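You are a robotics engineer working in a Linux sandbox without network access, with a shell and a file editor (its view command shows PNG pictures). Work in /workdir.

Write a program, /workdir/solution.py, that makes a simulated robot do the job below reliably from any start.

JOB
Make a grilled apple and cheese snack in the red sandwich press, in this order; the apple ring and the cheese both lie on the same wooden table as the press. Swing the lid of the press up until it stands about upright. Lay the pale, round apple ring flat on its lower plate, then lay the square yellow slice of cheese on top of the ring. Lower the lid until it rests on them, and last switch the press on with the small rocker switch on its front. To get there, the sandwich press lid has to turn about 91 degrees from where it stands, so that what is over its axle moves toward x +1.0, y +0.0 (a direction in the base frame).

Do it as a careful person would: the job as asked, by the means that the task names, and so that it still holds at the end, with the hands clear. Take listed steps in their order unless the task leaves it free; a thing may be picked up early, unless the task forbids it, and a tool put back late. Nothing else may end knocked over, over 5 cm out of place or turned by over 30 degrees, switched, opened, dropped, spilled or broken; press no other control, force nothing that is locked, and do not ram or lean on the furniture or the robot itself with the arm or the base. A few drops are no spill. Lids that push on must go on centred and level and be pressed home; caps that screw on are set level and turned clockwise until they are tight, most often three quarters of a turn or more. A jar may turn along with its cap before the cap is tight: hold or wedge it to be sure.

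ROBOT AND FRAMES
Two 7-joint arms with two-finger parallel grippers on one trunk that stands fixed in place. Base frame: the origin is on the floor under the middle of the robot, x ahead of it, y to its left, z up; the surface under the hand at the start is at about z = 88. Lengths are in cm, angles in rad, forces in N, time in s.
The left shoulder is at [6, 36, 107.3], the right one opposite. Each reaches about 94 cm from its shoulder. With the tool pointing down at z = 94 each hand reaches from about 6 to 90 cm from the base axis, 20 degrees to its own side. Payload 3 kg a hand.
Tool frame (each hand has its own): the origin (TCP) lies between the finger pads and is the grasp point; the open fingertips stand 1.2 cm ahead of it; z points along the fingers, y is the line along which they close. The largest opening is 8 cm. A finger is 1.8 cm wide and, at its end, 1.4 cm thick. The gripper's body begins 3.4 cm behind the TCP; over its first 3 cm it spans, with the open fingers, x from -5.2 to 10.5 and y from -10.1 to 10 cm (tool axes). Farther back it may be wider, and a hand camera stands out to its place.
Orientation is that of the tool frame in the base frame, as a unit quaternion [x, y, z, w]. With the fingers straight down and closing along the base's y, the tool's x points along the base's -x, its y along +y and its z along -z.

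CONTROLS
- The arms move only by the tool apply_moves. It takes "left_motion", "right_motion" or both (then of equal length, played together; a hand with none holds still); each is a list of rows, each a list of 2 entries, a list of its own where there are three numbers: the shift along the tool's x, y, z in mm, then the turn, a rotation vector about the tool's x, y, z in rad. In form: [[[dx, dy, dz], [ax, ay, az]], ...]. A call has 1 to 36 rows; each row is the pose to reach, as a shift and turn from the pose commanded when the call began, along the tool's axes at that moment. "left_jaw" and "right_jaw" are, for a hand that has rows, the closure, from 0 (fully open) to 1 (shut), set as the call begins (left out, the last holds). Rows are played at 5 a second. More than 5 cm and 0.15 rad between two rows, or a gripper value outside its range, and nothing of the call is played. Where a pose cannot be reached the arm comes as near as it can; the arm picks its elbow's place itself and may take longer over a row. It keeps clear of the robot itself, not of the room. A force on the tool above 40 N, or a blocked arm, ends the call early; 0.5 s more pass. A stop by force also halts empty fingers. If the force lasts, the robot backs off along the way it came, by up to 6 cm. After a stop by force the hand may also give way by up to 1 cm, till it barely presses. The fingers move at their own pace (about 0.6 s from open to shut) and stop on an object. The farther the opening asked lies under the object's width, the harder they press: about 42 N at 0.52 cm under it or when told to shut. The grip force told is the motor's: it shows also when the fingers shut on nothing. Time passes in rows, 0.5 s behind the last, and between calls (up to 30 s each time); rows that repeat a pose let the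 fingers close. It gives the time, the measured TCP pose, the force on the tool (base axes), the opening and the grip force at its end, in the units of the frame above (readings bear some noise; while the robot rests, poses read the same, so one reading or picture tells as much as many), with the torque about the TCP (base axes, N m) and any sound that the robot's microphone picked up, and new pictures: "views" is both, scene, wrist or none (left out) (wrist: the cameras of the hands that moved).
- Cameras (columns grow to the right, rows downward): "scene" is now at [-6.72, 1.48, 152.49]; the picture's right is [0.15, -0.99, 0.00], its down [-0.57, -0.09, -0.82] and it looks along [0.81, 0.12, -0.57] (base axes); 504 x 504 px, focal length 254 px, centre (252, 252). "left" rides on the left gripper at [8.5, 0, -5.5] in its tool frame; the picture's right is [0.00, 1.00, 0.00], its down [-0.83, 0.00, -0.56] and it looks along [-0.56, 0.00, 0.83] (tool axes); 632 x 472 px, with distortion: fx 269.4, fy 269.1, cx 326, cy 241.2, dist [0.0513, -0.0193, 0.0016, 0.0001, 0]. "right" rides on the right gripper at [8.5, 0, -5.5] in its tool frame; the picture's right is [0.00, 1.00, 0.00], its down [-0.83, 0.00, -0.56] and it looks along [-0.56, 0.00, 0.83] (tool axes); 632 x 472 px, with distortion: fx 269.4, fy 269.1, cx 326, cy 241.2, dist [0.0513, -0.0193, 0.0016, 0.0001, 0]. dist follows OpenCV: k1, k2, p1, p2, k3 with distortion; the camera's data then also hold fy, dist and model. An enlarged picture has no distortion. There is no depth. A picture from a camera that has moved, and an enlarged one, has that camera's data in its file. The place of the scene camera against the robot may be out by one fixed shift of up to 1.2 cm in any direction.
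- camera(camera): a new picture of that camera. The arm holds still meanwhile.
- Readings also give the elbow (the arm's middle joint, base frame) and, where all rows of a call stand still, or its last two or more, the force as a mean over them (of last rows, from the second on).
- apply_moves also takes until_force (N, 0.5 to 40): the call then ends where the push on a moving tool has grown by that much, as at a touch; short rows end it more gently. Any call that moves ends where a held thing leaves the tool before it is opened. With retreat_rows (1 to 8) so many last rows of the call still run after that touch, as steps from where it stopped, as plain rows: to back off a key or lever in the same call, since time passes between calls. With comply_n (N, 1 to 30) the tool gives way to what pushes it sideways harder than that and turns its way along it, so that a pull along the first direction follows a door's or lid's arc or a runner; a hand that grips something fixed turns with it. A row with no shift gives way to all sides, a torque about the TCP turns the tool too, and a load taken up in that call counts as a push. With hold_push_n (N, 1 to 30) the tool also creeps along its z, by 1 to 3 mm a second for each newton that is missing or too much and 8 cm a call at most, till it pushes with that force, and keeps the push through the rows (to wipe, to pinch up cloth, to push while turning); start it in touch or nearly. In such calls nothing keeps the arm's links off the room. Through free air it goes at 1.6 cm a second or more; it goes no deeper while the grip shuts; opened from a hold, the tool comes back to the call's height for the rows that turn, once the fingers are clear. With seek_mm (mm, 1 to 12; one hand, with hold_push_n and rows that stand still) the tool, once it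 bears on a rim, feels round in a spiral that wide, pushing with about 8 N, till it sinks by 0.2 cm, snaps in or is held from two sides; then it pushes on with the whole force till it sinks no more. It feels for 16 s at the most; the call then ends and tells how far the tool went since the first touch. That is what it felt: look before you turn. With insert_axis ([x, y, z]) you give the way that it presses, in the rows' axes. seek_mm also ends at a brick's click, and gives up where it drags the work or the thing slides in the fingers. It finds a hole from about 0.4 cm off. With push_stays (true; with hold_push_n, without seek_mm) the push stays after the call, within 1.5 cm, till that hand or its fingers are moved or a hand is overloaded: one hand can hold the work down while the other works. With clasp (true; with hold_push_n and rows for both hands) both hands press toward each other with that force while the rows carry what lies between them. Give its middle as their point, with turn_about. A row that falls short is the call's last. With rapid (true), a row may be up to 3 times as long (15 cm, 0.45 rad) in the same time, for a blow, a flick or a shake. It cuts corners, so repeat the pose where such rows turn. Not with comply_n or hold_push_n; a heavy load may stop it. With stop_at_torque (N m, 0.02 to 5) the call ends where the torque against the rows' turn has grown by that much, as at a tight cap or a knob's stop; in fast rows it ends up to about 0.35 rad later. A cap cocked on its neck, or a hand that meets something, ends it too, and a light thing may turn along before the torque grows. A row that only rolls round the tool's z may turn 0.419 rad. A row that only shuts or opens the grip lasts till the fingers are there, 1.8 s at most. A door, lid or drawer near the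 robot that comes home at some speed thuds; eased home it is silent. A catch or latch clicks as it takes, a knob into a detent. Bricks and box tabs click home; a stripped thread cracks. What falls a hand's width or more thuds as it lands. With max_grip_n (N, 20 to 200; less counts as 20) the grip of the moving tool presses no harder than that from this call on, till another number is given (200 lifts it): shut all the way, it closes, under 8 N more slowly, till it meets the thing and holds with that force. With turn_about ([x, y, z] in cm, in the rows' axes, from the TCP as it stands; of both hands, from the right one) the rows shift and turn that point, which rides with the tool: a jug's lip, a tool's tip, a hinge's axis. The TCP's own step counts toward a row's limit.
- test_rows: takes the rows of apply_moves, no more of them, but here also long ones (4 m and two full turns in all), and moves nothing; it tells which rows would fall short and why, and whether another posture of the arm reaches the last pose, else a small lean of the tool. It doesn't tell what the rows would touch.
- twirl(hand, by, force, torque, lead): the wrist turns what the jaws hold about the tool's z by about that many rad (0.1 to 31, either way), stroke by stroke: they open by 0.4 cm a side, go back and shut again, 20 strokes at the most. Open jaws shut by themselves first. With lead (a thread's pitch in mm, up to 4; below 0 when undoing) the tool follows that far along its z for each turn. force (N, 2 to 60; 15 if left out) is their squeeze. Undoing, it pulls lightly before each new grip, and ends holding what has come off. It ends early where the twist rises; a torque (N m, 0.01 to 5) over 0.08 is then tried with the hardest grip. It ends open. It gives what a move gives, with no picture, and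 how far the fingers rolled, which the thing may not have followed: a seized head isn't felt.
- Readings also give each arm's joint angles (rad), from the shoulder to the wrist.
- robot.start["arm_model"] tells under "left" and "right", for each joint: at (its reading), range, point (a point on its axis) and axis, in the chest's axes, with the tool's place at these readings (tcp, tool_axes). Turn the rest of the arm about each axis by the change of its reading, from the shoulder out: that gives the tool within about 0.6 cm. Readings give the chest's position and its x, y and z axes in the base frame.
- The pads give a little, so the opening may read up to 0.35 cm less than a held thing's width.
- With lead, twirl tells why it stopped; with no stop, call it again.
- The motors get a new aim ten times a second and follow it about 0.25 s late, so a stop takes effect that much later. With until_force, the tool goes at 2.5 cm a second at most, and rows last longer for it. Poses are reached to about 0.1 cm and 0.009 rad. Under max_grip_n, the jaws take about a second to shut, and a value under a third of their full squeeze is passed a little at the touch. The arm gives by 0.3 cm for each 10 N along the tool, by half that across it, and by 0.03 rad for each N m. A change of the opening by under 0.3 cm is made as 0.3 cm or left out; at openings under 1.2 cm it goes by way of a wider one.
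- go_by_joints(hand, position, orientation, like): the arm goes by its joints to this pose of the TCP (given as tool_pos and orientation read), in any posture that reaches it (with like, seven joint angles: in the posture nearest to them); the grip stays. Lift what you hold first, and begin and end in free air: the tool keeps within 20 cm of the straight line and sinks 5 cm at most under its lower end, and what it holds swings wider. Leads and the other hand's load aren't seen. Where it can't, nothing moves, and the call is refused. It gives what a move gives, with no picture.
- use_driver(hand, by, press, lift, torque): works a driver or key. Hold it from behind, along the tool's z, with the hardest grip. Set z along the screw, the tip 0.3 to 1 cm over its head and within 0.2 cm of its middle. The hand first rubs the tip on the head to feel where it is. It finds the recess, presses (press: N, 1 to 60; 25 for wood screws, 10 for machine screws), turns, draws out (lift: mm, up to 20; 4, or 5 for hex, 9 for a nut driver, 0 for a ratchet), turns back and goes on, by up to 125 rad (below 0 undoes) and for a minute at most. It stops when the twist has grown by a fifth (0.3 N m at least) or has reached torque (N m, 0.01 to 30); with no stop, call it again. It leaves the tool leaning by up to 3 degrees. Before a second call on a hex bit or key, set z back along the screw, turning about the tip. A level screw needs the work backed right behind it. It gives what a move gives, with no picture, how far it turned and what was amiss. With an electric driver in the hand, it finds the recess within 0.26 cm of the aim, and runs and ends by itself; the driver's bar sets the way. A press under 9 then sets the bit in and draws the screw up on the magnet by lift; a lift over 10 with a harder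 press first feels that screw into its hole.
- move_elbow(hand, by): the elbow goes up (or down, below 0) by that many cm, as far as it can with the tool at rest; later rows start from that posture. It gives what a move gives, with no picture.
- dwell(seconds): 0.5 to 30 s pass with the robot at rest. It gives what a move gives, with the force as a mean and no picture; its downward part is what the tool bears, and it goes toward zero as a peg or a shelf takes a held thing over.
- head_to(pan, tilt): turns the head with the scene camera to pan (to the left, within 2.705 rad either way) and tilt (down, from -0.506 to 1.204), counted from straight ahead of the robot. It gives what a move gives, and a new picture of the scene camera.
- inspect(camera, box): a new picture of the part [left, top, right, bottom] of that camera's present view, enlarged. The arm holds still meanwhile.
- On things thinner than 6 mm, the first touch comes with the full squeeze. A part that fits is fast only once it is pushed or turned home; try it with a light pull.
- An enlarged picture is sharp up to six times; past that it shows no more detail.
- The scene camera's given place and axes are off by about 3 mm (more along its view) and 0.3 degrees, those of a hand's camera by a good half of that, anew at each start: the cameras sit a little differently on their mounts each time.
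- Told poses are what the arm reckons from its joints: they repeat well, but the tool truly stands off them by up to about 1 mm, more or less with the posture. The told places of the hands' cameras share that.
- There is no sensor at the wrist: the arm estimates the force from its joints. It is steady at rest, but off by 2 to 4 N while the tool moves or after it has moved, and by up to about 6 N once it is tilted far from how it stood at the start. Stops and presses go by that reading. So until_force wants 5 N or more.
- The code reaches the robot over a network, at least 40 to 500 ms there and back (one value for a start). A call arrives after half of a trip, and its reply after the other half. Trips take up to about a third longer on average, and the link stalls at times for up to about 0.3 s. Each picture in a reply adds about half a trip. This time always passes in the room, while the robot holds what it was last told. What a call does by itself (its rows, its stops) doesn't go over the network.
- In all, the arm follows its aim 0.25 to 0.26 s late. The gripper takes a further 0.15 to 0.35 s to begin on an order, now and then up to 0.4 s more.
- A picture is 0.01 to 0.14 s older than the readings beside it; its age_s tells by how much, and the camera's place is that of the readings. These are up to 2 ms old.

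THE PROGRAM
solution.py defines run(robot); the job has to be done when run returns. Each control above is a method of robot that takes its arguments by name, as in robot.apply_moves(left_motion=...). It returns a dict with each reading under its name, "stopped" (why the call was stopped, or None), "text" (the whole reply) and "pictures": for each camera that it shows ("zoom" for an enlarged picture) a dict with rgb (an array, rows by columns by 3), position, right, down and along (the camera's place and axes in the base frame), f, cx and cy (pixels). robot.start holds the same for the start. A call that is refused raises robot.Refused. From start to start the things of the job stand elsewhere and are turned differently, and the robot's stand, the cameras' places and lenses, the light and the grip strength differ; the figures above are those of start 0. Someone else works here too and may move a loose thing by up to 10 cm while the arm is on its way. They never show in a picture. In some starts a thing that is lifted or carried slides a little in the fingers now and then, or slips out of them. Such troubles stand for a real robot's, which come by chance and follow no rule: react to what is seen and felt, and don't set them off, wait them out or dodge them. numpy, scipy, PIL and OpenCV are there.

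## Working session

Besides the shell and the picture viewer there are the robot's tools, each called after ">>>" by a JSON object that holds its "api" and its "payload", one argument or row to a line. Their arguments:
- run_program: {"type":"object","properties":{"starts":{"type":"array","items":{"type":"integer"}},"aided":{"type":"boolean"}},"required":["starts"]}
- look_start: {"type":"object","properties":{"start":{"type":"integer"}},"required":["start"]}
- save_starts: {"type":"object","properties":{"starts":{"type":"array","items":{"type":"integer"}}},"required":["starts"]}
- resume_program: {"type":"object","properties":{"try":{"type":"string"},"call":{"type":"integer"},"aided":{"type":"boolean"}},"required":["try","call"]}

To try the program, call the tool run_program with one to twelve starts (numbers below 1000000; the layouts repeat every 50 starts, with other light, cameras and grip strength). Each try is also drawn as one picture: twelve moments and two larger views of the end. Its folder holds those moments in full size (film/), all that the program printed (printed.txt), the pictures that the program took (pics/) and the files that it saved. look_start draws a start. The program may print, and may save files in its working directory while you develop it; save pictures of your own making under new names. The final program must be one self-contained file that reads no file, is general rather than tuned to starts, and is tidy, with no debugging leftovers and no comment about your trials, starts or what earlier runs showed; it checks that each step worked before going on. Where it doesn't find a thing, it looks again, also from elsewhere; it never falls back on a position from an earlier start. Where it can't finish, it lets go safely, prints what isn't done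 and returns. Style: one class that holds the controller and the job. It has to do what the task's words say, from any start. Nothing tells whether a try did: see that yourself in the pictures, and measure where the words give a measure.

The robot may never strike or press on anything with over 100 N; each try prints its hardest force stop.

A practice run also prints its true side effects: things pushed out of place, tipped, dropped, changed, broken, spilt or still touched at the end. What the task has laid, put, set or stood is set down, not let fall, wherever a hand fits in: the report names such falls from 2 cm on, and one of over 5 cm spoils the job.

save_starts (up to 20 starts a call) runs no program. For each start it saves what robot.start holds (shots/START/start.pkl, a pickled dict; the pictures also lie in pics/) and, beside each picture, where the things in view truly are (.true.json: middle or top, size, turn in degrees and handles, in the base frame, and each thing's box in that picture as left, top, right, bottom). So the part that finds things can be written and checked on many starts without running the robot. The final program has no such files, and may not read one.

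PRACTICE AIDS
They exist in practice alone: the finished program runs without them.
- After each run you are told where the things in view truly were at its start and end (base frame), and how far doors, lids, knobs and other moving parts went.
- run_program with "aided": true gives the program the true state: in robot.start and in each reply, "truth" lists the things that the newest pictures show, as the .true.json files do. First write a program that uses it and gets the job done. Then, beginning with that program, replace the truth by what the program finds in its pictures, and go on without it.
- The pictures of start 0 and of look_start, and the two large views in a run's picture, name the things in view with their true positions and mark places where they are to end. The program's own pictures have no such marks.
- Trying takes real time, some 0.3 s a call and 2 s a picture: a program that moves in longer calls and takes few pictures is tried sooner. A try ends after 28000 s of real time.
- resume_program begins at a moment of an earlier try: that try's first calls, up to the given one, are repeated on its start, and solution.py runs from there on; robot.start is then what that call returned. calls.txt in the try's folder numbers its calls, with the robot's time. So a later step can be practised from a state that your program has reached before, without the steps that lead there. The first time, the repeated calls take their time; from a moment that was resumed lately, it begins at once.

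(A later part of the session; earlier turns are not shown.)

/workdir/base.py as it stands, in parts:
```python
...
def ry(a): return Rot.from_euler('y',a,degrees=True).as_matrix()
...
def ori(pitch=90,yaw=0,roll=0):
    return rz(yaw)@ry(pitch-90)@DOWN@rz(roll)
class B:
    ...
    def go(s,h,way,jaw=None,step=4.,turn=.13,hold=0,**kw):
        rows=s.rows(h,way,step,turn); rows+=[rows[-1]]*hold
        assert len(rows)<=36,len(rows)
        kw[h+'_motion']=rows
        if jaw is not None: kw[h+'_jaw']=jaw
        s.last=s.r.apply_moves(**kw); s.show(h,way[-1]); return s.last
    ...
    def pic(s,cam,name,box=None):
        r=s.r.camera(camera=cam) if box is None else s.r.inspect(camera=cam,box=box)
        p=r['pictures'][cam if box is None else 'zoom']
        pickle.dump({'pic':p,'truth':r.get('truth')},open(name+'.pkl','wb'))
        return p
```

View /workdir/v/a.png

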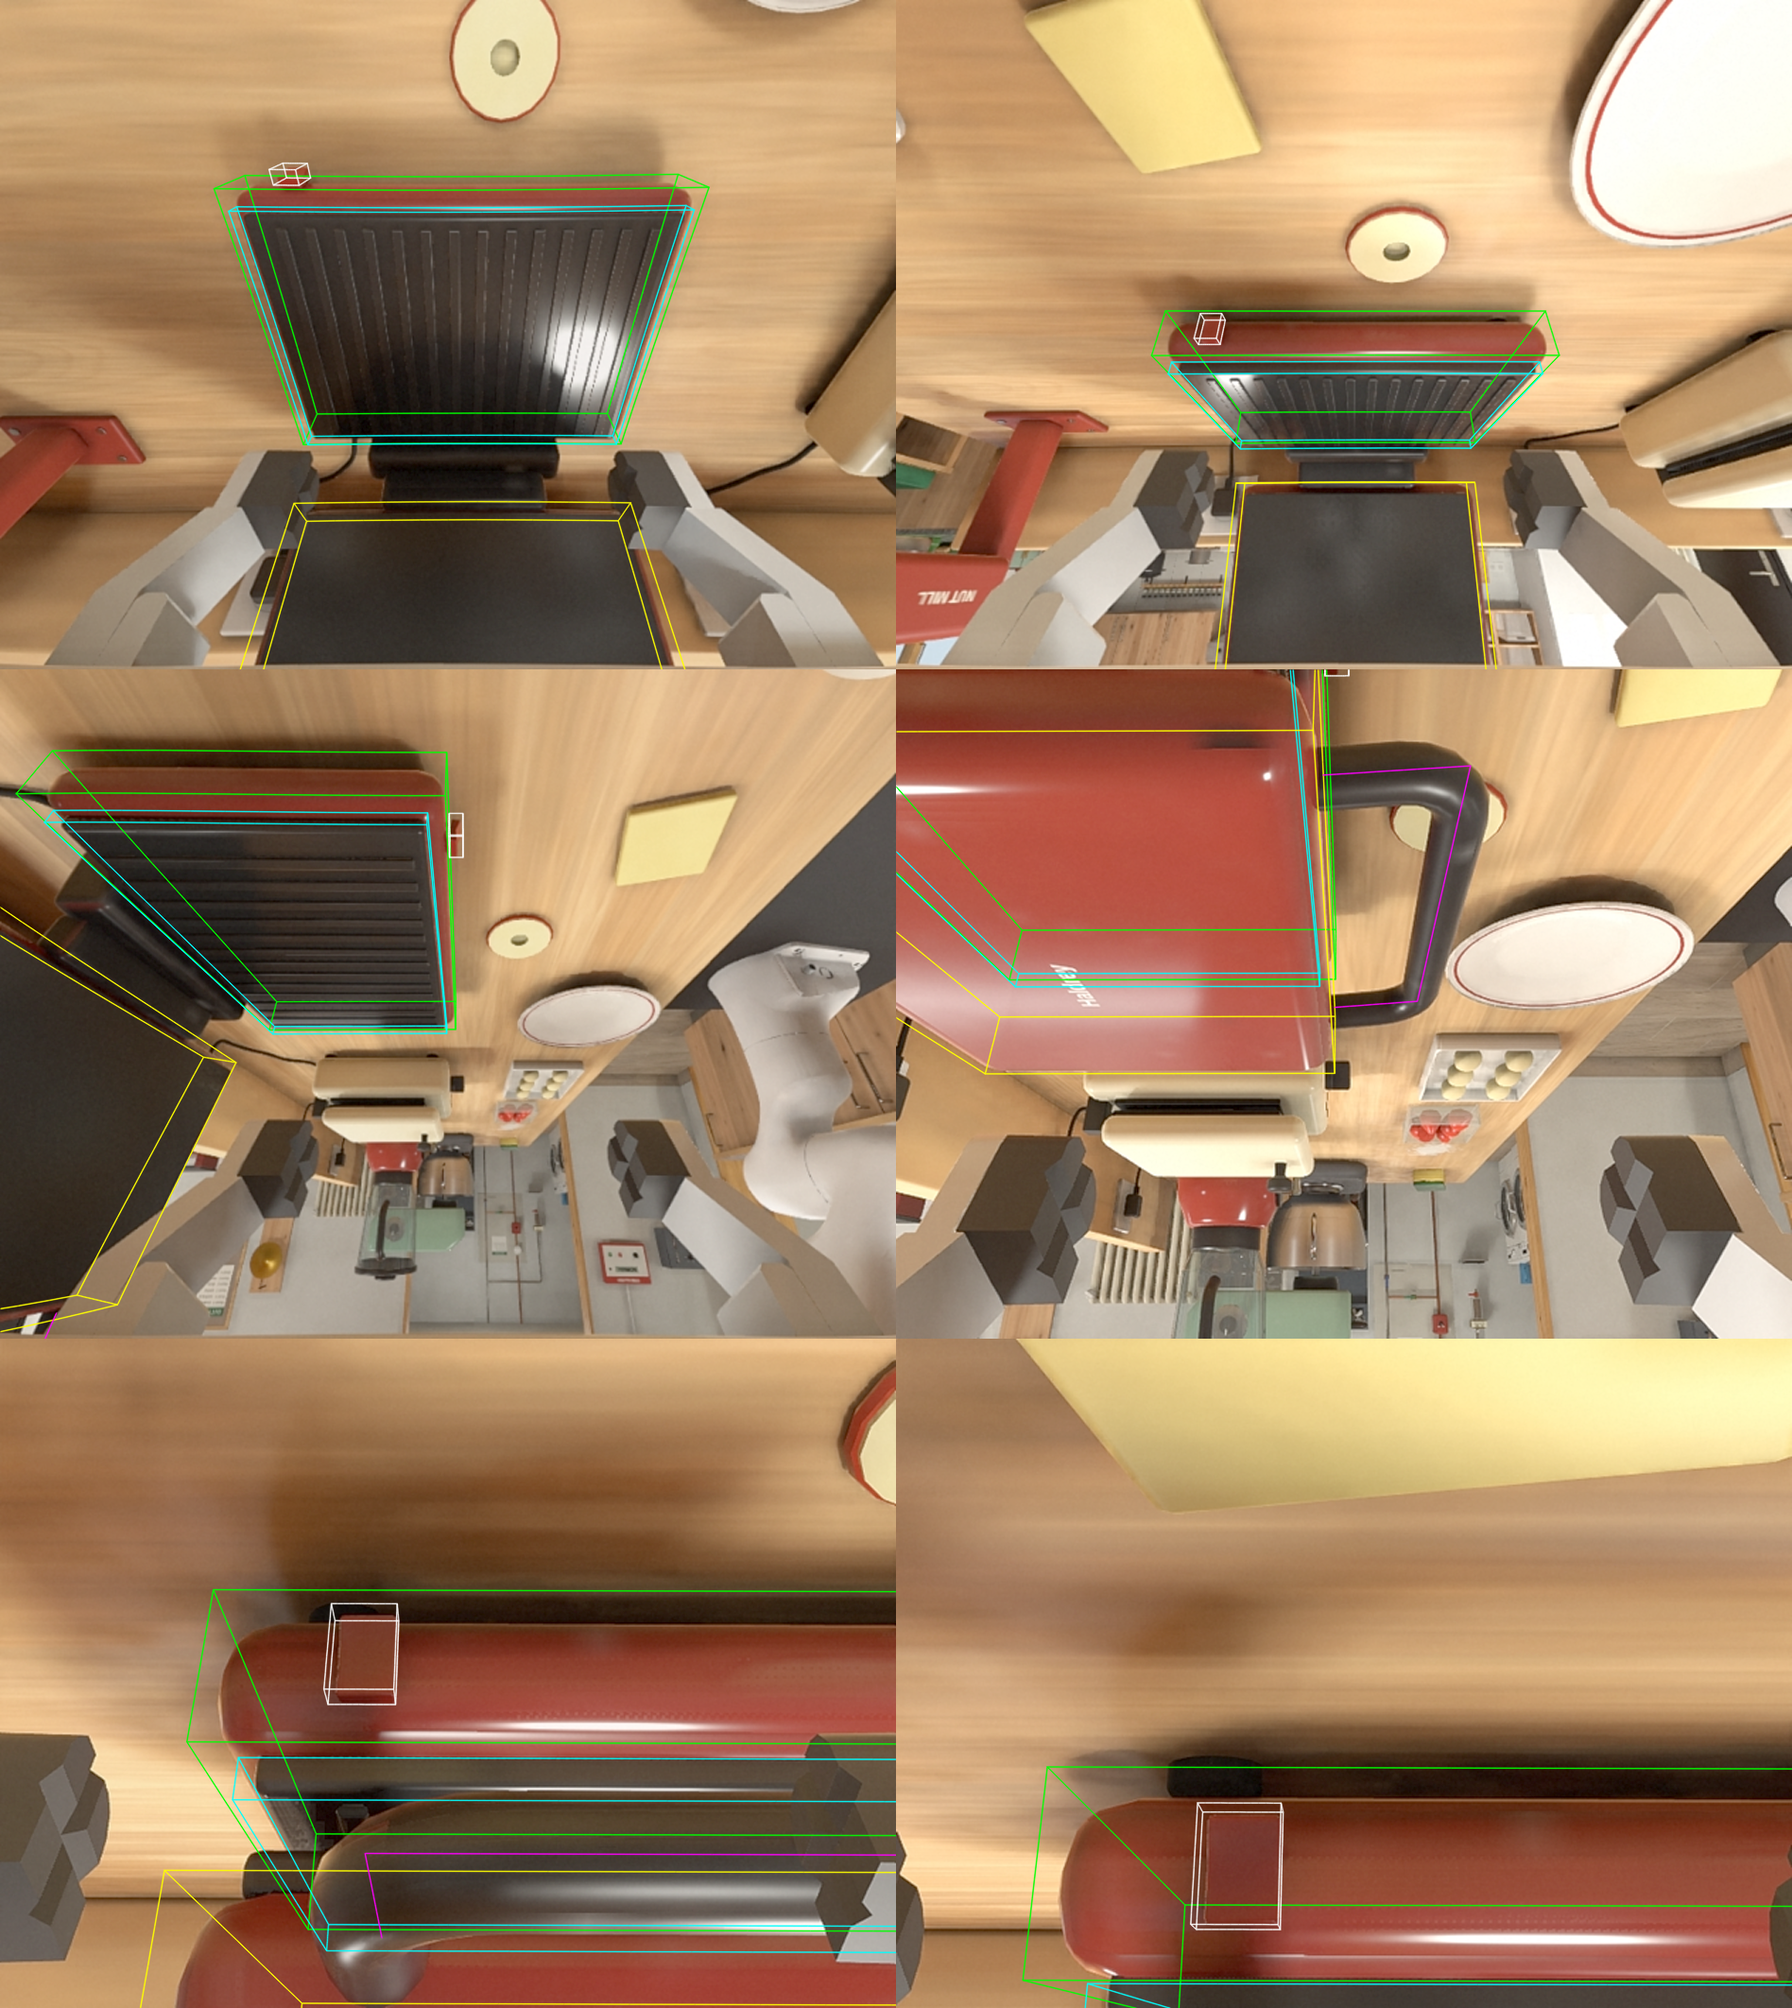

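```bash
cd /workdir; cat > geo.py <<'E'
import numpy as np
from base import ori,rx,ry,rz
def boxpts(lo,hi,d=.7):
    g=[np.linspace(a,b,max(2,int(np.ceil((b-a)/d))+1)) for a,b in zip(lo,hi)]
    P=np.stack(np.meshgrid(*g,indexing='ij'),-1).reshape(-1,3)
    m=(np.isclose(P,lo)|np.isclose(P,hi)).any(1); return P[m]
def handpts(w):
    s=boxpts((-1,-10.1,-10),(1,10.1,-3.4),.6); s[:,0]*=np.interp(s[:,2],[-10,-4,-3.4],[3.1,2.0,1.6])*np.interp(abs(s[:,1]),[3,10],[1,1])
    s[:,0]=np.where(abs(s[:,1])>3,np.clip(s[:,0],-np.interp(abs(s[:,1]),[3,10],[3.1,2.1]),np.interp(abs(s[:,1]),[3,10],[3.1,2.1])),s[:,0])
    cam=boxpts((-1.4,-1.5,-1.4),(1.4,1.5,1.4))@ry(-34).T+[8.5,0,-5.5]
    stalk=np.linspace([3,0,-9.5],[8,0,-6],8)
    bx=boxpts((-5.2,-2,-8.8),(-3,2,-4.3))
    a=np.linspace(0,6.28,24); cyl=np.array([(4.5*np.cos(t),4.5*np.sin(t),z) for t in a for z in(-11,-13,-16,-20)])
    body=np.r_[s,cam,stalk,bx,cyl]
    F=[]
    for sg in(1,-1):
        tip=boxpts((-.9,0,-.9),(.9,1.4,1.2),.3)
        sh=boxpts((-1,0,-3.4),(1,1.4,-.9),.5); sh[:,1]+=np.interp(sh[:,2],[-3.4,-2.6,-.9],[1.2,1.2,.1])
        f=np.r_[tip,sh]+[0,w/2,0]; F.append(f*[1,sg,1])
    return body,F
def rbox(P,lo,hi,r=0):
    lo=np.array(lo);hi=np.array(hi)
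    q=abs(P-(lo+hi)/2)-(hi-lo)/2+r
    return np.linalg.norm(np.maximum(q,0),axis=-1)+np.minimum(q.max(-1),0)-r
def seg(P,a,b,r):
    a=np.array(a,float);d=np.array(b)-a;t=np.clip((P-a)@d/(d@d),0,1)
    return np.linalg.norm(P-a-t[...,None]*d,axis=-1)-r
def press_sdf(P,phi=0):
    d={'shell':rbox(P,(-24.95,-14.6,88.9),(-2,14.6,92.7),.8),'plate':rbox(P,(-23.9,-13.8,92),(-3.1,13.8,93.8))}
    Q=(P-[0,0,95.1])@ry(phi)+[0,0,95.1]
    d['lid']=rbox(Q,(-24.95,-14.6,95.1),(-2,14.6,99.6),.8)
    Qa=Q*1; Qa[...,1]=abs(Qa[...,1])
    d['handle']=np.minimum(np.minimum(seg(Qa,(-30.1,0,96.5),(-30.1,8.8,96.5),1.1),seg(Qa,(-30.1,8.8,96.5),(-28.9,10,96.6),1.2)),seg(Qa,(-28.9,10,96.6),(-24,10,97),1.1))
    d['table']=P[...,2]-88
    return d
E
cat > t2.py <<'E'
from geo import *
import itertools
res=[]
for w in(0,4,8):
  body,F=handpts(w)
  for pitch,yaw,roll in itertools.product(range(10,71,5),range(-40,81,10),list(range(-40,41,10))+list(range(140,221,10))):
    R=ori(pitch,yaw,roll)
    for k in ((0,1) if w else (0,)):
        f=(F[k] if w else np.r_[F[0],F[1]])@R.T
        ext=f[f[:,0]>f[:,0].max()-.12].mean(0); ext[0]=f[:,0].max()
        t=np.array([-25.5,-11,90.1])-ext
        P=body@R.T+t
        if P[:,2].min()<88.3: continue
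        if w: P=np.r_[P,F[1-k]@R.T+t]
        d={a:b.min() for a,b in press_sdf(P,1).items()}
        df={a:b.min() for a,b in press_sdf(f+t,1).items()}
        c=min(min(d.values()),df['table'],df['handle'])
        res.append((round(c,2),w,k,pitch,yaw,roll,min(d,key=d.get),round(df['table'],2),round(df['shell'],2)))
res.sort(reverse=True)
import pickle;pickle.dump(res,open('sw.pkl','wb'))
for w in(0,4,8):
  for flip in(0,1):
    print([r for r in res if r[1]==w and (r[5]>90)==flip][:1] and '\n'.join(str(tuple(float(x) if not isinstance(x,str) else x for x in r)) for r in [r for r in res if r[1]==w and (r[5]>90)==flip][:10]));print()
E
time python3 t2.py
```

```text
(-0.75, 0.0, 0.0, 60.0, 0.0, 0.0, 'handle', 1.2, 0.55)
(-0.78, 0.0, 0.0, 60.0, -10.0, -10.0, 'handle', 1.09, 0.55)
(-0.79, 0.0, 0.0, 55.0, 30.0, 30.0, 'handle', 0.98, 0.55)
(-0.84, 0.0, 0.0, 60.0, -20.0, -10.0, 'handle', 1.19, 0.55)
(-0.84, 0.0, 0.0, 55.0, -40.0, -20.0, 'handle', 1.04, 0.55)
(-0.84, 0.0, 0.0, 50.0, 40.0, 40.0, 'handle', 1.04, 0.55)
(-0.85, 0.0, 0.0, 60.0, 10.0, 0.0, 'handle', 1.2, 0.55)
(-0.85, 0.0, 0.0, 55.0, 10.0, 10.0, 'handle', 0.94, 0.55)
(-0.86, 0.0, 0.0, 55.0, 50.0, 10.0, 'handle', 0.98, 0.55)
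(-0.86, 0.0, 0.0, 50.0, 50.0, 40.0, 'handle', 1.11, 0.55)

(0.15, 0.0, 0.0, 50.0, 40.0, 160.0, 'lid', 0.49, 0.55)
(0.14, 0.0, 0.0, 35.0, 50.0, 180.0, 'lid', 0.75, 0.55)
(0.07, 0.0, 0.0, 50.0, 60.0, 170.0, 'handle', 0.64, 0.55)
(0.07, 0.0, 0.0, 40.0, 60.0, 170.0, 'handle', 0.5, 0.55)
(0.06, 0.0, 0.0, 45.0, 30.0, 160.0, 'handle', 0.23, 0.55)
(0.02, 0.0, 0.0, 35.0, 60.0, 160.0, 'lid', 0.72, 0.56)
(0.01, 0.0, 0.0, 45.0, 50.0, 170.0, 'handle', 0.51, 0.55)
(0.01, 0.0, 0.0, 40.0, 30.0, 170.0, 'handle', 0.37, 0.55)
(0.0, 0.0, 0.0, 40.0, 40.0, 170.0, 'handle', 0.48, 0.55)
(-0.02, 0.0, 0.0, 45.0, 60.0, 170.0, 'handle', 0.61, 0.55)

(-0.78, 4.0, 0.0, 60.0, 0.0, 10.0, 'handle', 1.12, 0.55)
(-0.78, 4.0, 0.0, 60.0, 0.0, 0.0, 'handle', 1.2, 0.55)
(-0.79, 4.0, 1.0, 55.0, 10.0, 10.0, 'handle', 1.01, 0.55)
(-0.79, 4.0, 0.0, 60.0, -10.0, 0.0, 'handle', 1.2, 0.55)
(-0.79, 4.0, 0.0, 60.0, -30.0, -20.0, 'handle', 1.16, 0.55)
(-0.8, 4.0, 1.0, 60.0, 0.0, 0.0, 'handle', 1.2, 0.55)
(-0.8, 4.0, 1.0, 55.0, 30.0, 30.0, 'handle', 1.01, 0.55)
(-0.81, 4.0, 1.0, 60.0, -20.0, -20.0, 'handle', 1.13, 0.55)
(-0.81, 4.0, 0.0, 60.0, -20.0, -10.0, 'handle', 1.19, 0.55)
(-0.81, 4.0, 0.0, 60.0, -20.0, -20.0, 'handle', 1.13, 0.55)

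(0.51, 4.0, 0.0, 35.0, 50.0, 190.0, 'lid', 0.65, 0.55)
(0.46, 4.0, 0.0, 35.0, 60.0, 190.0, 'table', 0.57, 0.55)
(0.36, 4.0, 0.0, 35.0, 40.0, 190.0, 'lid', 0.65, 0.55)
(0.31, 4.0, 0.0, 45.0, 60.0, 180.0, 'handle', 0.84, 0.55)
(0.28, 4.0, 0.0, 50.0, 60.0, 180.0, 'handle', 0.94, 0.55)
(0.27, 4.0, 0.0, 40.0, 60.0, 180.0, 'handle', 0.74, 0.55)
(0.26, 4.0, 0.0, 35.0, 50.0, 180.0, 'handle', 0.75, 0.55)
(0.24, 4.0, 0.0, 40.0, 60.0, 190.0, 'lid', 0.66, 0.55)
(0.24, 4.0, 0.0, 40.0, 40.0, 180.0, 'handle', 0.72, 0.55)
(0.21, 4.0, 0.0, 40.0, 50.0, 180.0, 'handle', 0.72, 0.55)

(-0.07, 8.0, 1.0, 35.0, 70.0, 40.0, 'handle', 0.9, 0.55)
(-0.39, 8.0, 0.0, 45.0, 0.0, -30.0, 'handle', 0.55, 0.55)
(-0.6, 8.0, 1.0, 40.0, 70.0, 40.0, 'handle', 0.96, 0.55)
(-0.67, 8.0, 0.0, 50.0, 10.0, -20.0, 'lid', 0.74, 0.55)
(-0.67, 8.0, 0.0, 35.0, 30.0, -40.0, 'handle', 0.8, 0.55)
(-0.69, 8.0, 0.0, 35.0, 40.0, -40.0, 'lid', 0.89, 0.55)
(-0.7, 8.0, 0.0, 60.0, -20.0, -10.0, 'handle', 1.19, 0.55)
(-0.72, 8.0, 0.0, 60.0, 0.0, 0.0, 'handle', 1.2, 0.55)
(-0.72, 8.0, 0.0, 60.0, -30.0, -20.0, 'handle', 1.16, 0.55)
(-0.73, 8.0, 0.0, 60.0, -10.0, 0.0, 'handle', 1.2, 0.55)

(0.77, 8.0, 0.0, 50.0, 60.0, 190.0, 'handle', 0.86, 0.55)
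(0.71, 8.0, 0.0, 40.0, 50.0, 190.0, 'handle', 0.74, 0.55)
(0.7, 8.0, 0.0, 35.0, 50.0, 200.0, 'handle', 0.71, 0.55)
(0.69, 8.0, 0.0, 45.0, 60.0, 190.0, 'handle', 0.75, 0.55)
(0.68, 8.0, 0.0, 45.0, 50.0, 190.0, 'handle', 0.75, 0.55)
(0.64, 8.0, 0.0, 40.0, 60.0, 190.0, 'handle', 0.66, 0.55)
(0.64, 8.0, 0.0, 35.0, 60.0, 200.0, 'lid', 0.64, 0.55)
(0.64, 8.0, 0.0, 30.0, 50.0, 200.0, 'table', 0.64, 0.55)
(0.64, 8.0, 0.0, 30.0, 40.0, 200.0, 'handle', 0.64, 0.55)
(0.63, 8.0, 0.0, 35.0, 30.0, 190.0, 'handle', 0.63, 0.55)

real	0m7.979s
user	0m8.018s
sys	0m0.079s
```

```bash
cd /workdir; cat > t2.py <<'E'
from geo import *
import itertools
res=[]
for w in(0,4,8):
  body,F=handpts(w)
  for pitch,yaw,roll in itertools.product(range(0,91,5),range(-100,151,10),range(0,360,10)):
    R=ori(pitch,yaw,roll)
    for k in ((0,1) if w else (0,)):
        tip=(F[k] if w else np.r_[F[0],F[1]]); f=tip@R.T
        ft=f[tip[:,2]>-.5]
        ext=ft[ft[:,0]>ft[:,0].max()-.12].mean(0); ext[0]=ft[:,0].max()
        t=np.array([-25.5,-11,90.1])-ext
        P=body@R.T+t
        if P[:,2].min()<88.3: continue
        if w: P=np.r_[P,F[1-k]@R.T+t]
        if min(b.min() for b in press_sdf(P[::9],1).values())<.3: continue
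        d={a:b.min() for a,b in press_sdf(P,1).items()}
        df={a:b.min() for a,b in press_sdf(f+t,1).items()}
        c=min(min(d.values()),df['table']+.4,df['handle'],df['shell']+.7)
        res.append((round(c,2),w,k,pitch,yaw,roll,min(d,key=d.get),round(min(d.values()),2),round(df['table'],2),round(df['shell'],2)))
res.sort(reverse=True)
import pickle;pickle.dump(res,open('sw.pkl','wb'))
for w in(0,4,8):
    print('\n'.join(str(tuple(float(x) if not isinstance(x,str) else x for x in r)) for r in [r for r in res if r[1]==w][:22]));print()
E
time python3 t2.py
cat > ex3.py <<'E'
def run(robot):
    b=B(robot)
    T={t['name']:t for t in robot.camera(camera='scene')['truth']}
    px,py,pz=84.4,5,95.1
    def st(r): print([ (t['name'],t.get('now'),t['centre'],t.get('tilt'),t.get('yaw')) for t in r['truth'] if t['name'] in('sandwich press lid','apple ring','raclette cheese')])
    b.go('right',[((44,5,110),ori())])
    for name,z,yaw in(('apple ring',93.8,0),('raclette cheese',94.4,12)):
        T={t['name']:t for t in robot.camera(camera='scene')['truth']+robot.camera(camera='right')['truth']}
        x,y,_=T[name]['centre']; R=ori(90,yaw)
        b.go('right',[((x,y,102),R),((x,y,94),R)],jaw=0,hold=1)
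        T={t['name']:t for t in robot.camera(camera='right')['truth']}
        x,y,_=T[name]['centre']
        b.go('right',[((x,y,94),R),((x,y,89.4),R)],step=1,hold=2,views='wrist')
        b.go('right',[((x,y,89.4),R)],jaw=1,max_grip_n=20,hold=7,views='wrist')
        st(b.go('right',[((x,y,97),R)],step=2,hold=2,views='wrist'))
        R=ori(90,0)
        st(b.go('right',[((px-13.5,py,97.5),R)],step=2,hold=2,views='wrist'))
        st(b.go('right',[((px-13.5,py,z+1.5),R)],step=.5,hold=2,views='wrist'))
        st(b.go('right',[((px-13.5,py,z+1.5),R)],jaw=0,hold=5,views='wrist'))
        st(b.go('right',[((px-13.5,py,103),R)],step=2,hold=2,views='wrist'))
        b.go('right',[((px-35,py,108),R)])
    b.go('right',[((px-28,py-30,125),ori(90,0)),((px-26,py-28,106),ori(55,90))])
    def bar(f,dy=6): return np.array([px,py+dy,pz])+ry(f)@np.array([-30.1,0,1.4])
    def O(f): return ori(np.interp(f,[0,40,100],[55,55,30]),0,90)
    R=O(100)
    b.go('left',[(bar(100)-15*R[:,2],R)],jaw=.5)
    b.go('left',[(bar(100)+.2*R[:,2],R)],step=2,hold=2,views='wrist')
    b.go('left',[(bar(100)+.2*R[:,2],R)],jaw=1-2.55/8,hold=4)
    for f0,f1 in [(100,95),(95,85),(85,70),(70,40),(40,10)]:
        way=[(bar(f)+.2*O(f)[:,2],O(f)) for f in np.linspace(f0,f1,8)[1:]]
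        st(b.go('left',way,hold=2,views='wrist'))
    way=[(bar(f)+.2*O(f)[:,2],O(f)) for f in np.linspace(10,0,12)[1:]]
    st(b.go('left',way,jaw=1-3.6/8,hold=2,views='both'))
    R=O(0)
    st(b.go('left',[(bar(0)-10*R[:,2],R)],jaw=.45,step=2,views='both'))
    b.go('left',[((45,30,135),ori())])
    b.pic('right','side',[200,150,450,340])
E
cat base.py ex3.py > solution.py
```

```text
(0.45, 0.0, 0.0, 35.0, 70.0, 170.0, 'table', 0.45, 0.85, 0.55)
(0.43, 0.0, 0.0, 35.0, 80.0, 180.0, 'table', 0.43, 0.8, 0.06)
(0.33, 0.0, 0.0, 35.0, 70.0, 180.0, 'lid', 0.33, 0.77, 0.55)
(0.22, 0.0, 0.0, 40.0, 80.0, 180.0, 'plate', 0.22, 0.78, 0.06)
(0.15, 0.0, 0.0, 50.0, 40.0, 160.0, 'lid', 0.15, 0.49, 0.55)
(0.14, 0.0, 0.0, 35.0, 50.0, 180.0, 'lid', 0.14, 0.75, 0.55)
(0.07, 0.0, 0.0, 45.0, 80.0, 180.0, 'plate', 0.07, 0.85, 0.07)
(0.07, 0.0, 0.0, 40.0, 60.0, 170.0, 'handle', 0.07, 0.5, 0.55)
(0.02, 0.0, 0.0, 40.0, 70.0, 180.0, 'lid', 0.02, 0.74, 0.55)
(0.02, 0.0, 0.0, 35.0, 60.0, 160.0, 'lid', 0.02, 0.72, 0.56)
(0.0, 0.0, 0.0, 40.0, 40.0, 170.0, 'handle', 0.0, 0.48, 0.55)
(-0.02, 0.0, 0.0, 45.0, 60.0, 170.0, 'handle', -0.02, 0.61, 0.55)
(-0.1, 0.0, 0.0, 40.0, 50.0, 170.0, 'handle', -0.1, 0.48, 0.55)
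(-0.2, 0.0, 0.0, 50.0, 20.0, 150.0, 'lid', -0.2, 0.2, 0.55)
(-0.21, 0.0, 0.0, 40.0, 60.0, 180.0, 'lid', -0.21, 0.74, 0.55)
(-0.26, 0.0, 0.0, 45.0, 70.0, 180.0, 'lid', -0.26, 0.84, 0.55)
(-0.41, 0.0, 0.0, 40.0, 50.0, 180.0, 'lid', -0.41, 0.72, 0.55)
(-0.42, 0.0, 0.0, 50.0, 30.0, 160.0, 'lid', -0.42, 0.4, 0.55)
(-0.58, 0.0, 0.0, 40.0, 40.0, 180.0, 'lid', -0.58, 0.72, 0.55)

(0.56, 4.0, 0.0, 35.0, 70.0, 190.0, 'table', 0.56, 0.68, 0.55)
(0.54, 4.0, 0.0, 40.0, 70.0, 190.0, 'lid', 0.54, 0.76, 0.55)
(0.51, 4.0, 0.0, 35.0, 50.0, 190.0, 'lid', 0.51, 0.65, 0.55)
(0.46, 4.0, 0.0, 35.0, 60.0, 190.0, 'table', 0.46, 0.57, 0.55)
(0.44, 4.0, 0.0, 40.0, 70.0, 180.0, 'handle', 0.44, 0.74, 0.55)
(0.44, 4.0, 0.0, 35.0, 80.0, 190.0, 'table', 0.44, 0.55, 0.02)
(0.43, 4.0, 0.0, 35.0, 80.0, 180.0, 'table', 0.43, 0.8, 0.06)
(0.42, 4.0, 0.0, 40.0, 80.0, 190.0, 'shell', 0.42, 0.62, 0.05)
(0.4, 4.0, 0.0, 35.0, 70.0, 180.0, 'table', 0.4, 0.77, 0.55)
(0.36, 4.0, 0.0, 35.0, 40.0, 190.0, 'lid', 0.36, 0.65, 0.55)
(0.31, 4.0, 0.0, 45.0, 60.0, 180.0, 'handle', 0.31, 0.84, 0.55)
(0.3, 4.0, 0.0, 45.0, 70.0, 180.0, 'handle', 0.3, 0.84, 0.55)
(0.28, 4.0, 0.0, 50.0, 60.0, 180.0, 'handle', 0.28, 0.94, 0.55)
(0.28, 4.0, 0.0, 40.0, 80.0, 180.0, 'plate', 0.28, 0.78, 0.06)
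(0.27, 4.0, 0.0, 40.0, 60.0, 180.0, 'handle', 0.27, 0.74, 0.55)
(0.26, 4.0, 0.0, 45.0, 80.0, 190.0, 'plate', 0.26, 0.7, 0.11)
(0.26, 4.0, 0.0, 35.0, 50.0, 180.0, 'handle', 0.26, 0.75, 0.55)
(0.24, 4.0, 0.0, 45.0, 70.0, 190.0, 'lid', 0.24, 0.75, 0.55)
(0.24, 4.0, 0.0, 40.0, 60.0, 190.0, 'lid', 0.24, 0.66, 0.55)
(0.21, 4.0, 0.0, 35.0, 30.0, 190.0, 'lid', 0.21, 0.63, 0.55)
(0.2, 4.0, 0.0, 40.0, 30.0, 180.0, 'handle', 0.2, 0.72, 0.55)
(0.1, 4.0, 0.0, 50.0, 50.0, 180.0, 'lid', 0.1, 0.84, 0.55)

(1.01, 8.0, 0.0, 35.0, 60.0, 200.0, 'lid', 1.01, 0.64, 0.55)
(0.92, 8.0, 0.0, 35.0, 70.0, 200.0, 'shell', 0.92, 0.64, 0.55)
(0.89, 8.0, 0.0, 30.0, 50.0, 200.0, 'table', 0.89, 0.64, 0.55)
(0.87, 8.0, 0.0, 40.0, 70.0, 200.0, 'shell', 0.87, 0.72, 0.55)
(0.85, 8.0, 0.0, 35.0, 70.0, 190.0, 'table', 0.85, 0.68, 0.55)
(0.83, 8.0, 0.0, 30.0, 70.0, 200.0, 'table', 0.83, 0.57, 0.55)
(0.83, 8.0, 0.0, 30.0, 60.0, 200.0, 'table', 0.83, 0.57, 0.55)
(0.79, 8.0, 0.0, 40.0, 70.0, 190.0, 'handle', 0.79, 0.76, 0.55)
(0.77, 8.0, 0.0, 50.0, 60.0, 190.0, 'handle', 0.77, 0.86, 0.55)
(0.74, 8.0, 0.0, 30.0, 40.0, 200.0, 'handle', 0.74, 0.64, 0.55)
(0.71, 8.0, 0.0, 40.0, 50.0, 190.0, 'handle', 0.71, 0.74, 0.55)
(0.7, 8.0, 0.0, 35.0, 50.0, 200.0, 'handle', 0.7, 0.71, 0.55)
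(0.69, 8.0, 0.0, 45.0, 60.0, 190.0, 'handle', 0.69, 0.75, 0.55)
(0.68, 8.0, 0.0, 45.0, 50.0, 190.0, 'handle', 0.68, 0.75, 0.55)
(0.67, 8.0, 1.0, 30.0, -10.0, 160.0, 'lid', 0.67, 0.43, 0.55)
(0.67, 8.0, 1.0, 30.0, -20.0, 160.0, 'handle', 0.67, 0.55, 0.55)
(0.67, 8.0, 0.0, 35.0, 30.0, 190.0, 'handle', 0.67, 0.63, 0.55)
(0.66, 8.0, 0.0, 35.0, 60.0, 190.0, 'handle', 0.66, 0.57, 0.55)
(0.65, 8.0, 0.0, 45.0, 70.0, 190.0, 'handle', 0.65, 0.75, 0.55)
(0.64, 8.0, 0.0, 40.0, 60.0, 190.0, 'handle', 0.64, 0.66, 0.55)
(0.62, 8.0, 0.0, 40.0, 40.0, 190.0, 'handle', 0.62, 0.74, 0.55)
(0.59, 8.0, 0.0, 35.0, 50.0, 190.0, 'handle', 0.59, 0.65, 0.55)

real	0m18.388s
user	0m17.389s
sys	0m0.191s
```

>>> {"api": "resume_program", "payload": {
  "try": "runs/004_start0",
  "call": 29,
  "aided": true
}}

```text
start 0: the program ran to its end; ended at 124 s after 39 calls; force stops 0; side effects: none; picture: runs/005_start0/film.png
truly, at the start (base frame, cm): sandwich press lid middle [70.3, 5.0, 97.3], turned to -0.0 degrees (shut 0.0, open 100.0); apple ring middle [52.8, 7.5, 88.3], turned 161.0 degrees; raclette cheese middle [43.3, -3.6, 88.4], turned 12.0 degrees; sandwich press switch middle [58.9, -6.0, 90.8], turned to -7.0 degrees (shut -7.0, open 7.0)
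truly, at the end (base frame, cm): sandwich press lid middle [70.4, 5.0, 98.1], turned to 3.1 degrees (shut 0.0, open 100.0); sandwich press switch middle [58.9, -6.0, 90.8], turned to -7.0 degrees (shut -7.0, open 7.0); nut mill crank middle [66.6, -37.0, 102.5], turned to 0.0 degrees (shut 0.0, open 360.0); white egg middle [44.0, -18.0, 94.2], turned -91.0 degrees; egg cup middle [44.0, -18.0, 90.2], turned -90.0 degrees; baking bowl middle [45.0, -37.0, 91.0], turned 144.0 degrees; white egg middle [37.0, -18.0, 94.2], turned -91.0 degrees; egg cup middle [37.0, -18.0, 90.2], turned -90.0 degrees; top tin drawer middle [53.7, -20.0, 73.1], slid to 0.0 (shut 0.0, open 41.0); sandwich press middle [72.6, 5.0, 91.4], turned -90.0 degrees; sandwich press cord middle [92.3, -10.9, 89.4]; sandwich press plug middle [98.8, -15.0, 97.5], turned -90.0 degrees
truly, parts that move: sandwich press lid turns from 0 (shut) to 100 (open) degrees: -0 at the start, -0 to 100 on the way, 3.1 at the end; sandwich press switch turns from -7 (shut) to 7 (open) degrees: -7 at the start, -7 to -7 on the way, -7 at the end; nut mill crank turns from 0 (shut) to 360 (open) degrees: 0 at the start, 0 to 0 on the way, 0 at the end; top tin drawer slides from 0 (shut) to 410 (open) mm: 0 at the start, 0 to 0 on the way, 0 at the end; wafer iron dial turns from 0 (shut) to 60 (open) degrees: 0 at the start, 0 to 0 on the way, 0 at the end; middle tin drawer slides from 0 (shut) to 410 (open) mm: 0 at the start, 0 to 0 on the way, 0 at the end; wafer iron lid turns from 0 (shut) to 100 (open) degrees: -0 at the start, -0 to -0 on the way, -0 at the end
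 [0.22, 0.07, 0.05] w 2.56 2.0 q [0.201, 0.637, 0.168, 1.087, -0.717, 0.525, -0.833] None 
[('sandwich press lid', 96.4, [88.1, 5.0, 108.9], None, None), ('apple ring', None, [70.9, 4.9, 94.1], 0, 161.0), ('raclette cheese', None, [70.9, 5.0, 94.9], 0, 0.0)]
t=108.0 left [ 83.36  11.02 124.98] err [ 0.03  0.02 -0.11] 0.003 F [2.2, -1.4, 5.1] T [0.06, 0.39, 0.32] w 2.53 1.0 q [0.182, 0.438, 0.188, 1.36, -0.695, 0.534, -0.796] None 
[('sandwich press lid', 85.3, [85.4, 5.0, 109.3], None, None), ('apple ring', None, [70.9, 4.9, 94.1], 0, 161.0), ('raclette cheese', None, [70.9, 5.0, 94.9], 0, 0.0)]
t=110.5 left [ 75.57  11.01 123.7 ] err [ 0.    0.01 -0.03] 0.005 F [-1.6, 0.4, 1.1] T [0.11, -0.11, -0.07] w 2.53 0.8 q [0.162, 0.206, 0.227, 1.67, -0.621, 0.56, -0.794] None 
[('sandwich press lid', 69.6, [81.5, 5.0, 109.1], None, None), ('apple ring', None, [70.9, 4.9, 94.1], 0, 161.0), ('raclette cheese', None, [70.9, 5.0, 94.9], 0, 0.0)]
t=113.0 left [ 62.31  10.97 115.34] err [-0.05 -0.03 -0.02] 0.006 F [-2.4, -0.4, -0.8] T [0.22, -0.09, 0.13] w 2.55 1.3 q [0.173, -0.08, 0.267, 2.142, -0.436, 0.557, -0.817] None 
[('sandwich press lid', 39.6, [74.9, 5.0, 105.8], None, None), ('apple ring', None, [70.9, 4.9, 94.1], 0, 161.0), ('raclette cheese', None, [70.9, 5.0, 94.9], 0, 0.0)]
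t=115.5 left [ 54.97  10.98 101.38] err [-0.15 -0.02 -0.16] 0.004 F [-3.6, 1.4, -1.3] T [-0.2, -0.15, -0.05] w 2.58 2.8 q [0.101, -0.059, 0.339, 2.45, -0.901, 0.288, -0.314] None 
[('sandwich press lid', 9.0, [70.8, 5.0, 99.5], None, None), ('apple ring', None, [70.9, 4.9, 94.1], 0, 161.0), ('raclette cheese', None, [70.9, 5.0, 94.9], 0, 0.0)]
t=118.7 left [54.56 11.02 96.57] err [0.15 0.02 0.23] 0.006 F [-0.8, 0.7, -0.3] T [0.1, -0.22, 0.03] w 3.58 0.1 q [0.091, 0.049, 0.333, 2.429, -1.208, 0.274, -0.031] None 
[('sandwich press lid', 3.1, [70.4, 5.0, 98.1], None, None), ('apple ring', None, [70.9, 4.9, 94.1], 0, 161.0), ('raclette cheese', None, [71.0, 5.0, 95.0], 3, 0.0)]
t=120.7 left [ 48.52  10.99 104.61] err [-0.04 -0.01 -0.08] 0.004 F [-0.4, -1.3, 0.4] T [0.26, -0.03, -0.07] w 4.38 0.0 q [0.243, -0.302, 0.291, 2.62, -0.674, 0.353, -0.442] None 
[('sandwich press lid', 3.1, [70.4, 5.0, 98.1], None, None), ('apple ring', None, [70.9, 4.9, 94.1], 0, 161.0), ('raclette cheese', None, [70.9, 5.0, 94.9], 2, 0.0)]
t=124.0 left [ 44.91  30.15 134.96] err [-0.09  0.15 -0.04] 0.011 F [1.0, 0.7, 0.8] T [0.0, 0.02, -0.33] w 4.38 0.1 q [0.08, -0.424, 0.045, 1.784, 0.026, 1.773, 0.129] None
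```

```bash
cd /workdir; cut -c1-230 runs/005_start0/printed.txt | head -48; ls runs/005_start0/pics/*.png | xargs -n1 basename | tr '\n' ' '
```

```text
t=50.0 right [ 44.     5.02 109.94] err [ 0.    0.02 -0.06] 0.003 F [-0.7, 0.6, -2.4] T [-0.08, -0.12, 0.03] w 8.0 0.0 q [0.628, 0.016, 0.197, 1.976, -0.005, 1.152, 0.826] None 
t=52.4 right [52.84  7.44 94.05] err [ 0.04 -0.06  0.05] 0.003 F [-1.1, 1.0, -0.6] T [-0.25, -0.09, 0.05] w 8.0 0.0 q [0.648, 0.417, 0.11, 1.848, -0.061, 0.88, 0.787] None 
t=54.8 right [52.75  7.52 89.36] err [-0.05  0.02 -0.04] 0.008 F [-1.5, 2.4, 1.7] T [-0.3, -0.2, -0.03] w 8.0 0.0 q [0.648, 0.487, 0.108, 1.873, -0.066, 0.78, 0.791] None 
t=57.1 right [52.79  7.53 89.38] err [-0.01  0.03 -0.02] 0.004 F [0.3, -1.4, -0.6] T [0.02, 0.0, -0.04] w 5.71 15.9 q [0.653, 0.49, 0.105, 1.866, -0.073, 0.791, 0.798] None 
t=59.0 right [52.88  7.53 97.05] err [0.08 0.03 0.05] 0.004 F [1.0, -0.2, -1.0] T [-0.1, 0.01, 0.0] w 5.67 19.0 q [0.644, 0.379, 0.115, 1.822, -0.056, 0.944, 0.784] None 
[('sandwich press lid', 100.0, [88.9, 5.0, 108.6], None, None), ('apple ring', None, [52.9, 7.5, 96.0], 0, 161.0), ('raclette cheese', None, [43.3, -3.6, 88.4], 0, 12.0)]
t=62.0 right [70.86  4.88 97.34] err [-0.04 -0.12 -0.16] 0.007 F [-0.8, 0.9, -0.2] T [-0.19, -0.13, -0.11] w 5.67 19.5 q [0.522, 0.831, 0.066, 1.066, -0.049, 1.248, 0.586] None 
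[('sandwich press lid', 100.0, [88.9, 5.0, 108.6], None, None), ('apple ring', None, [70.9, 4.8, 96.3], 0, 161.0), ('raclette cheese', None, [43.3, -3.6, 88.4], 0, 12.0)]
t=64.1 right [70.91  5.   95.38] err [0.01 0.   0.08] 0.006 F [0.8, -0.7, 1.1] T [0.03, 0.04, 0.01] w 5.67 18.4 q [0.522, 0.85, 0.066, 1.084, -0.051, 1.211, 0.579] None 
[('sandwich press lid', 100.0, [88.9, 5.0, 108.6], None, None), ('apple ring', None, [70.9, 4.9, 94.3], 0, 161.0), ('raclette cheese', None, [43.3, -3.6, 88.4], 0, 12.0)]
t=66.0 right [70.91  4.99 95.28] err [ 0.01 -0.01 -0.02] 0.003 F [1.8, -0.7, 0.8] T [0.03, 0.18, -0.05] w 7.96 0.1 q [0.524, 0.846, 0.065, 1.093, -0.052, 1.201, 0.586] None 
[('sandwich press lid', 100.0, [88.9, 5.0, 108.6], None, None), ('apple ring', None, [70.9, 4.9, 94.1], 0, 161.0), ('raclette cheese', None, [43.3, -3.6, 88.4], 0, 12.0)]
t=67.9 right [ 70.89   5.09 102.97] err [-0.01  0.09 -0.03] 0.003 F [-0.6, 0.0, -0.4] T [-0.13, 0.02, 0.02] w 7.96 0.1 q [0.527, 0.819, 0.066, 0.946, -0.049, 1.375, 0.585] None 
[('sandwich press lid', 100.0, [88.9, 5.0, 108.6], None, None), ('apple ring', None, [70.9, 4.9, 94.1], 0, 161.0), ('raclette cheese', None, [43.3, -3.6, 88.4], 0, 12.0)]
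t=69.7 right [ 49.36   4.91 108.03] err [-0.04 -0.09  0.03] 0.007 F [2.1, -0.8, -0.9] T [0.07, 0.13, 0.04] w 7.96 0.1 q [0.623, 0.14, 0.143, 1.868, -0.03, 1.138, 0.778] None 
t=72.1 right [43.32 -3.53 94.05] err [0.02 0.07 0.05] 0.009 F [0.4, -1.3, 1.3] T [0.14, -0.11, 0.08] w 7.96 0.1 q [0.579, 0.038, 0.136, 2.395, -0.002, 0.71, 0.499] None 
t=74.5 right [43.32 -3.64 89.34] err [ 0.02 -0.04 -0.06] 0.006 F [-0.5, 0.0, 1.2] T [-0.18, -0.08, 0.04] w 7.96 0.0 q [0.579, 0.136, 0.133, 2.423, -0.033, 0.579, 0.531] None 
t=76.8 right [43.28 -3.64 89.46] err [-0.02 -0.04  0.06] 0.006 F [-0.5, 0.1, -0.5] T [-0.15, -0.06, -0.04] w 6.46 18.6 q [0.579, 0.136, 0.133, 2.416, -0.033, 0.595, 0.532] None 
t=78.6 right [43.32 -3.62 96.96] err [ 0.02 -0.02 -0.04] 0.006 F [-1.5, 0.4, -1.9] T [-0.11, -0.2, -0.02] w 6.46 19.3 q [0.572, -0.016, 0.143, 2.374, 0.002, 0.791, 0.506] None 
[('sandwich press lid', 100.0, [88.9, 5.0, 108.6], None, None), ('apple ring', None, [70.9, 4.9, 94.1], 0, 161.0), ('raclette cheese', None, [43.3, -3.7, 96.0], 0, 12.0)]
t=82.7 right [70.83  5.14 97.61] err [-0.07  0.14  0.11] 0.007 F [-1.7, 0.8, 0.3] T [-0.08, -0.17, -0.07] w 6.46 19.0 q [0.529, 0.829, 0.061, 1.063, -0.042, 1.246, 0.578] None 
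[('sandwich press lid', 100.0, [88.9, 5.0, 108.6], None, None), ('apple ring', None, [70.9, 4.9, 94.1], 0, 161.0), ('raclette cheese', None, [70.9, 5.1, 96.6], 1, 0.0)]
t=84.6 right [70.94  5.05 95.92] err [0.04 0.05 0.02] 0.006 F [0.5, 1.1, 1.1] T [-0.2, 0.11, 0.16] w 6.46 18.8 q [0.531, 0.846, 0.056, 1.075, -0.049, 1.22, 0.581] None 
[('sandwich press lid', 100.0, [88.9, 5.0, 108.6], None, None), ('apple ring', None, [70.9, 4.9, 94.1], 0, 161.0), ('raclette cheese', None, [71.0, 5.0, 94.9], 0, 0.0)]
t=86.5 right [70.88  4.97 95.85] err [-0.02 -0.03 -0.05] 0.008 F [0.7, 0.9, 1.8] T [-0.24, 0.1, 0.12] w 7.96 0.0 q [0.525, 0.838, 0.059, 1.093, -0.042, 1.208, 0.585] None 
[('sandwich press lid', 100.0, [88.9, 5.0, 108.6], None, None), ('apple ring', None, [70.9, 4.9, 94.1], 0, 161.0), ('raclette cheese', None, [70.9, 5.0, 94.9], 0, 0.0)]
t=88.3 right [ 70.86   4.96 103.05] err [-0.04 -0.04  0.05] 0.006 F [0.8, 0.2, -0.4] T [-0.04, 0.11, -0.1] w 7.96 0.0 q [0.532, 0.813, 0.058, 0.953, -0.047, 1.374, 0.578] None 
[('sandwich press lid', 100.0, [88.9, 5.0, 108.6], None, None), ('apple ring', None, [70.9, 4.9, 94.1], 0, 161.0), ('raclette cheese', None, [70.9, 5.0, 94.9], 0, 0.0)]
t=90.2 right [ 49.45   5.1  108.  ] err [0.05 0.1  0.  ] 0.003 F [-0.1, -0.5, 0.4] T [0.02, -0.01, 0.07] w 7.96 0.1 q [0.632, 0.145, 0.134, 1.862, -0.023, 1.138, 0.773] None 
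t=95.3 right [ 58.27 -23.09 106.04] err [-0.13 -0.09  0.04] 0.003 F [-1.7, -0.8, -1.4] T [-0.14, -0.34, -0.17] w 7.96 0.1 q [0.553, -0.024, -0.476, 2.183, 0.71, 1.054, -1.88] None 
t=98.8 left [ 78.17  11.05 131.99] err [ 0.15  0.05 -0.01] 0.009 F [-1.5, 0.6, 1.6] T [0.0, -0.16, 0.16] w 4.0 0.0 q [0.208, 0.234, 0.161, 1.517, -0.766, 0.497, -0.71] None 
t=101.4 left [ 91.19  11.01 124.44] err [0.01 0.01 0.04] 0.010 F [-0.2, -1.1, 0.5] T [0.1, -0.08, 0.19] w 4.0 0.1 q [0.209, 0.761, 0.161, 0.918, -0.717, 0.52, -0.857] None 
t=103.1 left [ 91.13  11.05 124.48] err [-0.05  0.05  0.08] 0.002 F [-0.1, -1.6, 0.7] T [0.12, 0.01, 0.13] w 2.5 0.0 q [0.213, 0.761, 0.161, 0.913, -0.716, 0.538, -0.86] None 
t=105.5 left [ 88.59  10.96 124.95] err [ 0.   -0.04  0.09] 0.005 F [3.1, -2.2, 5.8] T [0.22, 0.07, 0.05] w 2.56 2.0 q [0.201, 0.637, 0.168, 1.087, -0.717, 0.525, -0.833] None 
[('sandwich press lid', 96.4, [88.1, 5.0, 108.9], None, None), ('apple ring', None, [70.9, 4.9, 94.1], 0, 161.0), ('raclette cheese', None, [70.9, 5.0, 94.9], 0, 0.0)]
t=108.0 left [ 83.36  11.02 124.98] err [ 0.03  0.02 -0.11] 0.003 F [2.2, -1.4, 5.1] T [0.06, 0.39, 0.32] w 2.53 1.0 q [0.182, 0.438, 0.188, 1.36, -0.695, 0.534, -0.796] None 
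[('sandwich press lid', 85.3, [85.4, 5.0, 109.3], None, None), ('apple ring', None, [70.9, 4.9, 94.1], 0, 161.0), ('raclette cheese', None, [70.9, 5.0, 94.9], 0, 0.0)]
t=110.5 left [ 75.57  11.01 123.7 ] err [ 0.    0.01 -0.03] 0.005 F [-1.6, 0.4, 1.1] T [0.11, -0.11, -0.07] w 2.53 0.8 q [0.162, 0.206, 0.227, 1.67, -0.621, 0.56, -0.794] None 
[('sandwich press lid', 69.6, [81.5, 5.0, 109.1], None, None), ('apple ring', None, [70.9, 4.9, 94.1], 0, 161.0), ('raclette cheese', None, [70.9, 5.0, 94.9], 0, 0.0)]
t=113.0 left [ 62.31  10.97 115.34] err [-0.05 -0.03 -0.02] 0.006 F [-2.4, -0.4, -0.8] T [0.22, -0.09, 0.13] w 2.55 1.3 q [0.173, -0.08, 0.267, 2.142, -0.436, 0.557, -0.817] None 
[('sandwich press lid', 39.6, [74.9, 5.0, 105.8], None, None), ('apple ring', None, [70.9, 4.9, 94.1], 0, 161.0), ('raclette cheese', None, [70.9, 5.0, 94.9], 0, 0.0)]
t=115.5 left [ 54.97  10.98 101.38] err [-0.15 -0.02 -0.16] 0.004 F [-3.6, 1.4, -1.3] T [-0.2, -0.15, -0.05] w 2.58 2.8 q [0.101, -0.059, 0.339, 2.45, -0.901, 0.288, -0.314] None 
[('sandwich press lid', 9.0, [70.8, 5.0, 99.5], None, None), ('apple ring', None, [70.9, 4.9, 94.1], 0, 161.0), ('raclette cheese', None, [70.9, 5.0, 94.9], 0, 0.0)]
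t=118.7 left [54.56 11.02 96.57] err [0.15 0.02 0.23] 0.006 F [-0.8, 0.7, -0.3] T [0.1, -0.22, 0.03] w 3.58 0.1 q [0.091, 0.049, 0.333, 2.429, -1.208, 0.274, -0.031] None 
[('sandwich press lid', 3.1, [70.4, 5.0, 98.1], None, None), ('apple ring', None, [70.9, 4.9, 94.1], 0, 161.0), ('raclette cheese', None, [71.0, 5.0, 95.0], 3, 0.0)]
t=120.7 left [ 48.52  10.99 104.61] err [-0.04 -0.01 -0.08] 0.004 F [-0.4, -1.3, 0.4] T [0.26, -0.03, -0.07] w 4.38 0.0 q [0.243, -0.302, 0.291, 2.62, -0.674, 0.353, -0.442] None 
[('sandwich press lid', 3.1, [70.4, 5.0, 98.1], None, None), ('apple ring', None, [70.9, 4.9, 94.1], 0, 161.0), ('raclette cheese', None, [70.9, 5.0, 94.9], 2, 0.0)]
t=124.0 left [ 44.91  30.15 134.96] err [-0.09  0.15 -0.04] 0.011 F [1.0, 0.7, 0.8] T [0.0, 0.02, -0.33] w 4.38 0.1 q [0.08, -0.424, 0.045, 1.784, 0.026, 1.773, 0.129] None 
037_scene.png 038_scene.png 040_scene.png 041_right.png 043_right.png 044_right.png 045_right.png 047_right.png 048_right.png 049_right.png 051_right.png 052_right.png 055_scene.png 056_right.png 058_right.png 059_right.png 060_right.png 062_right.png 063_right.png 065_right.png 066_right.png 067_right.png 073_left.png 076_left.png 077_left.png 079_left.png 080_left.png 081_left.png 083_left.png 083_scene.png 084_left.png 084_scene.png 086_zoom.png 
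```

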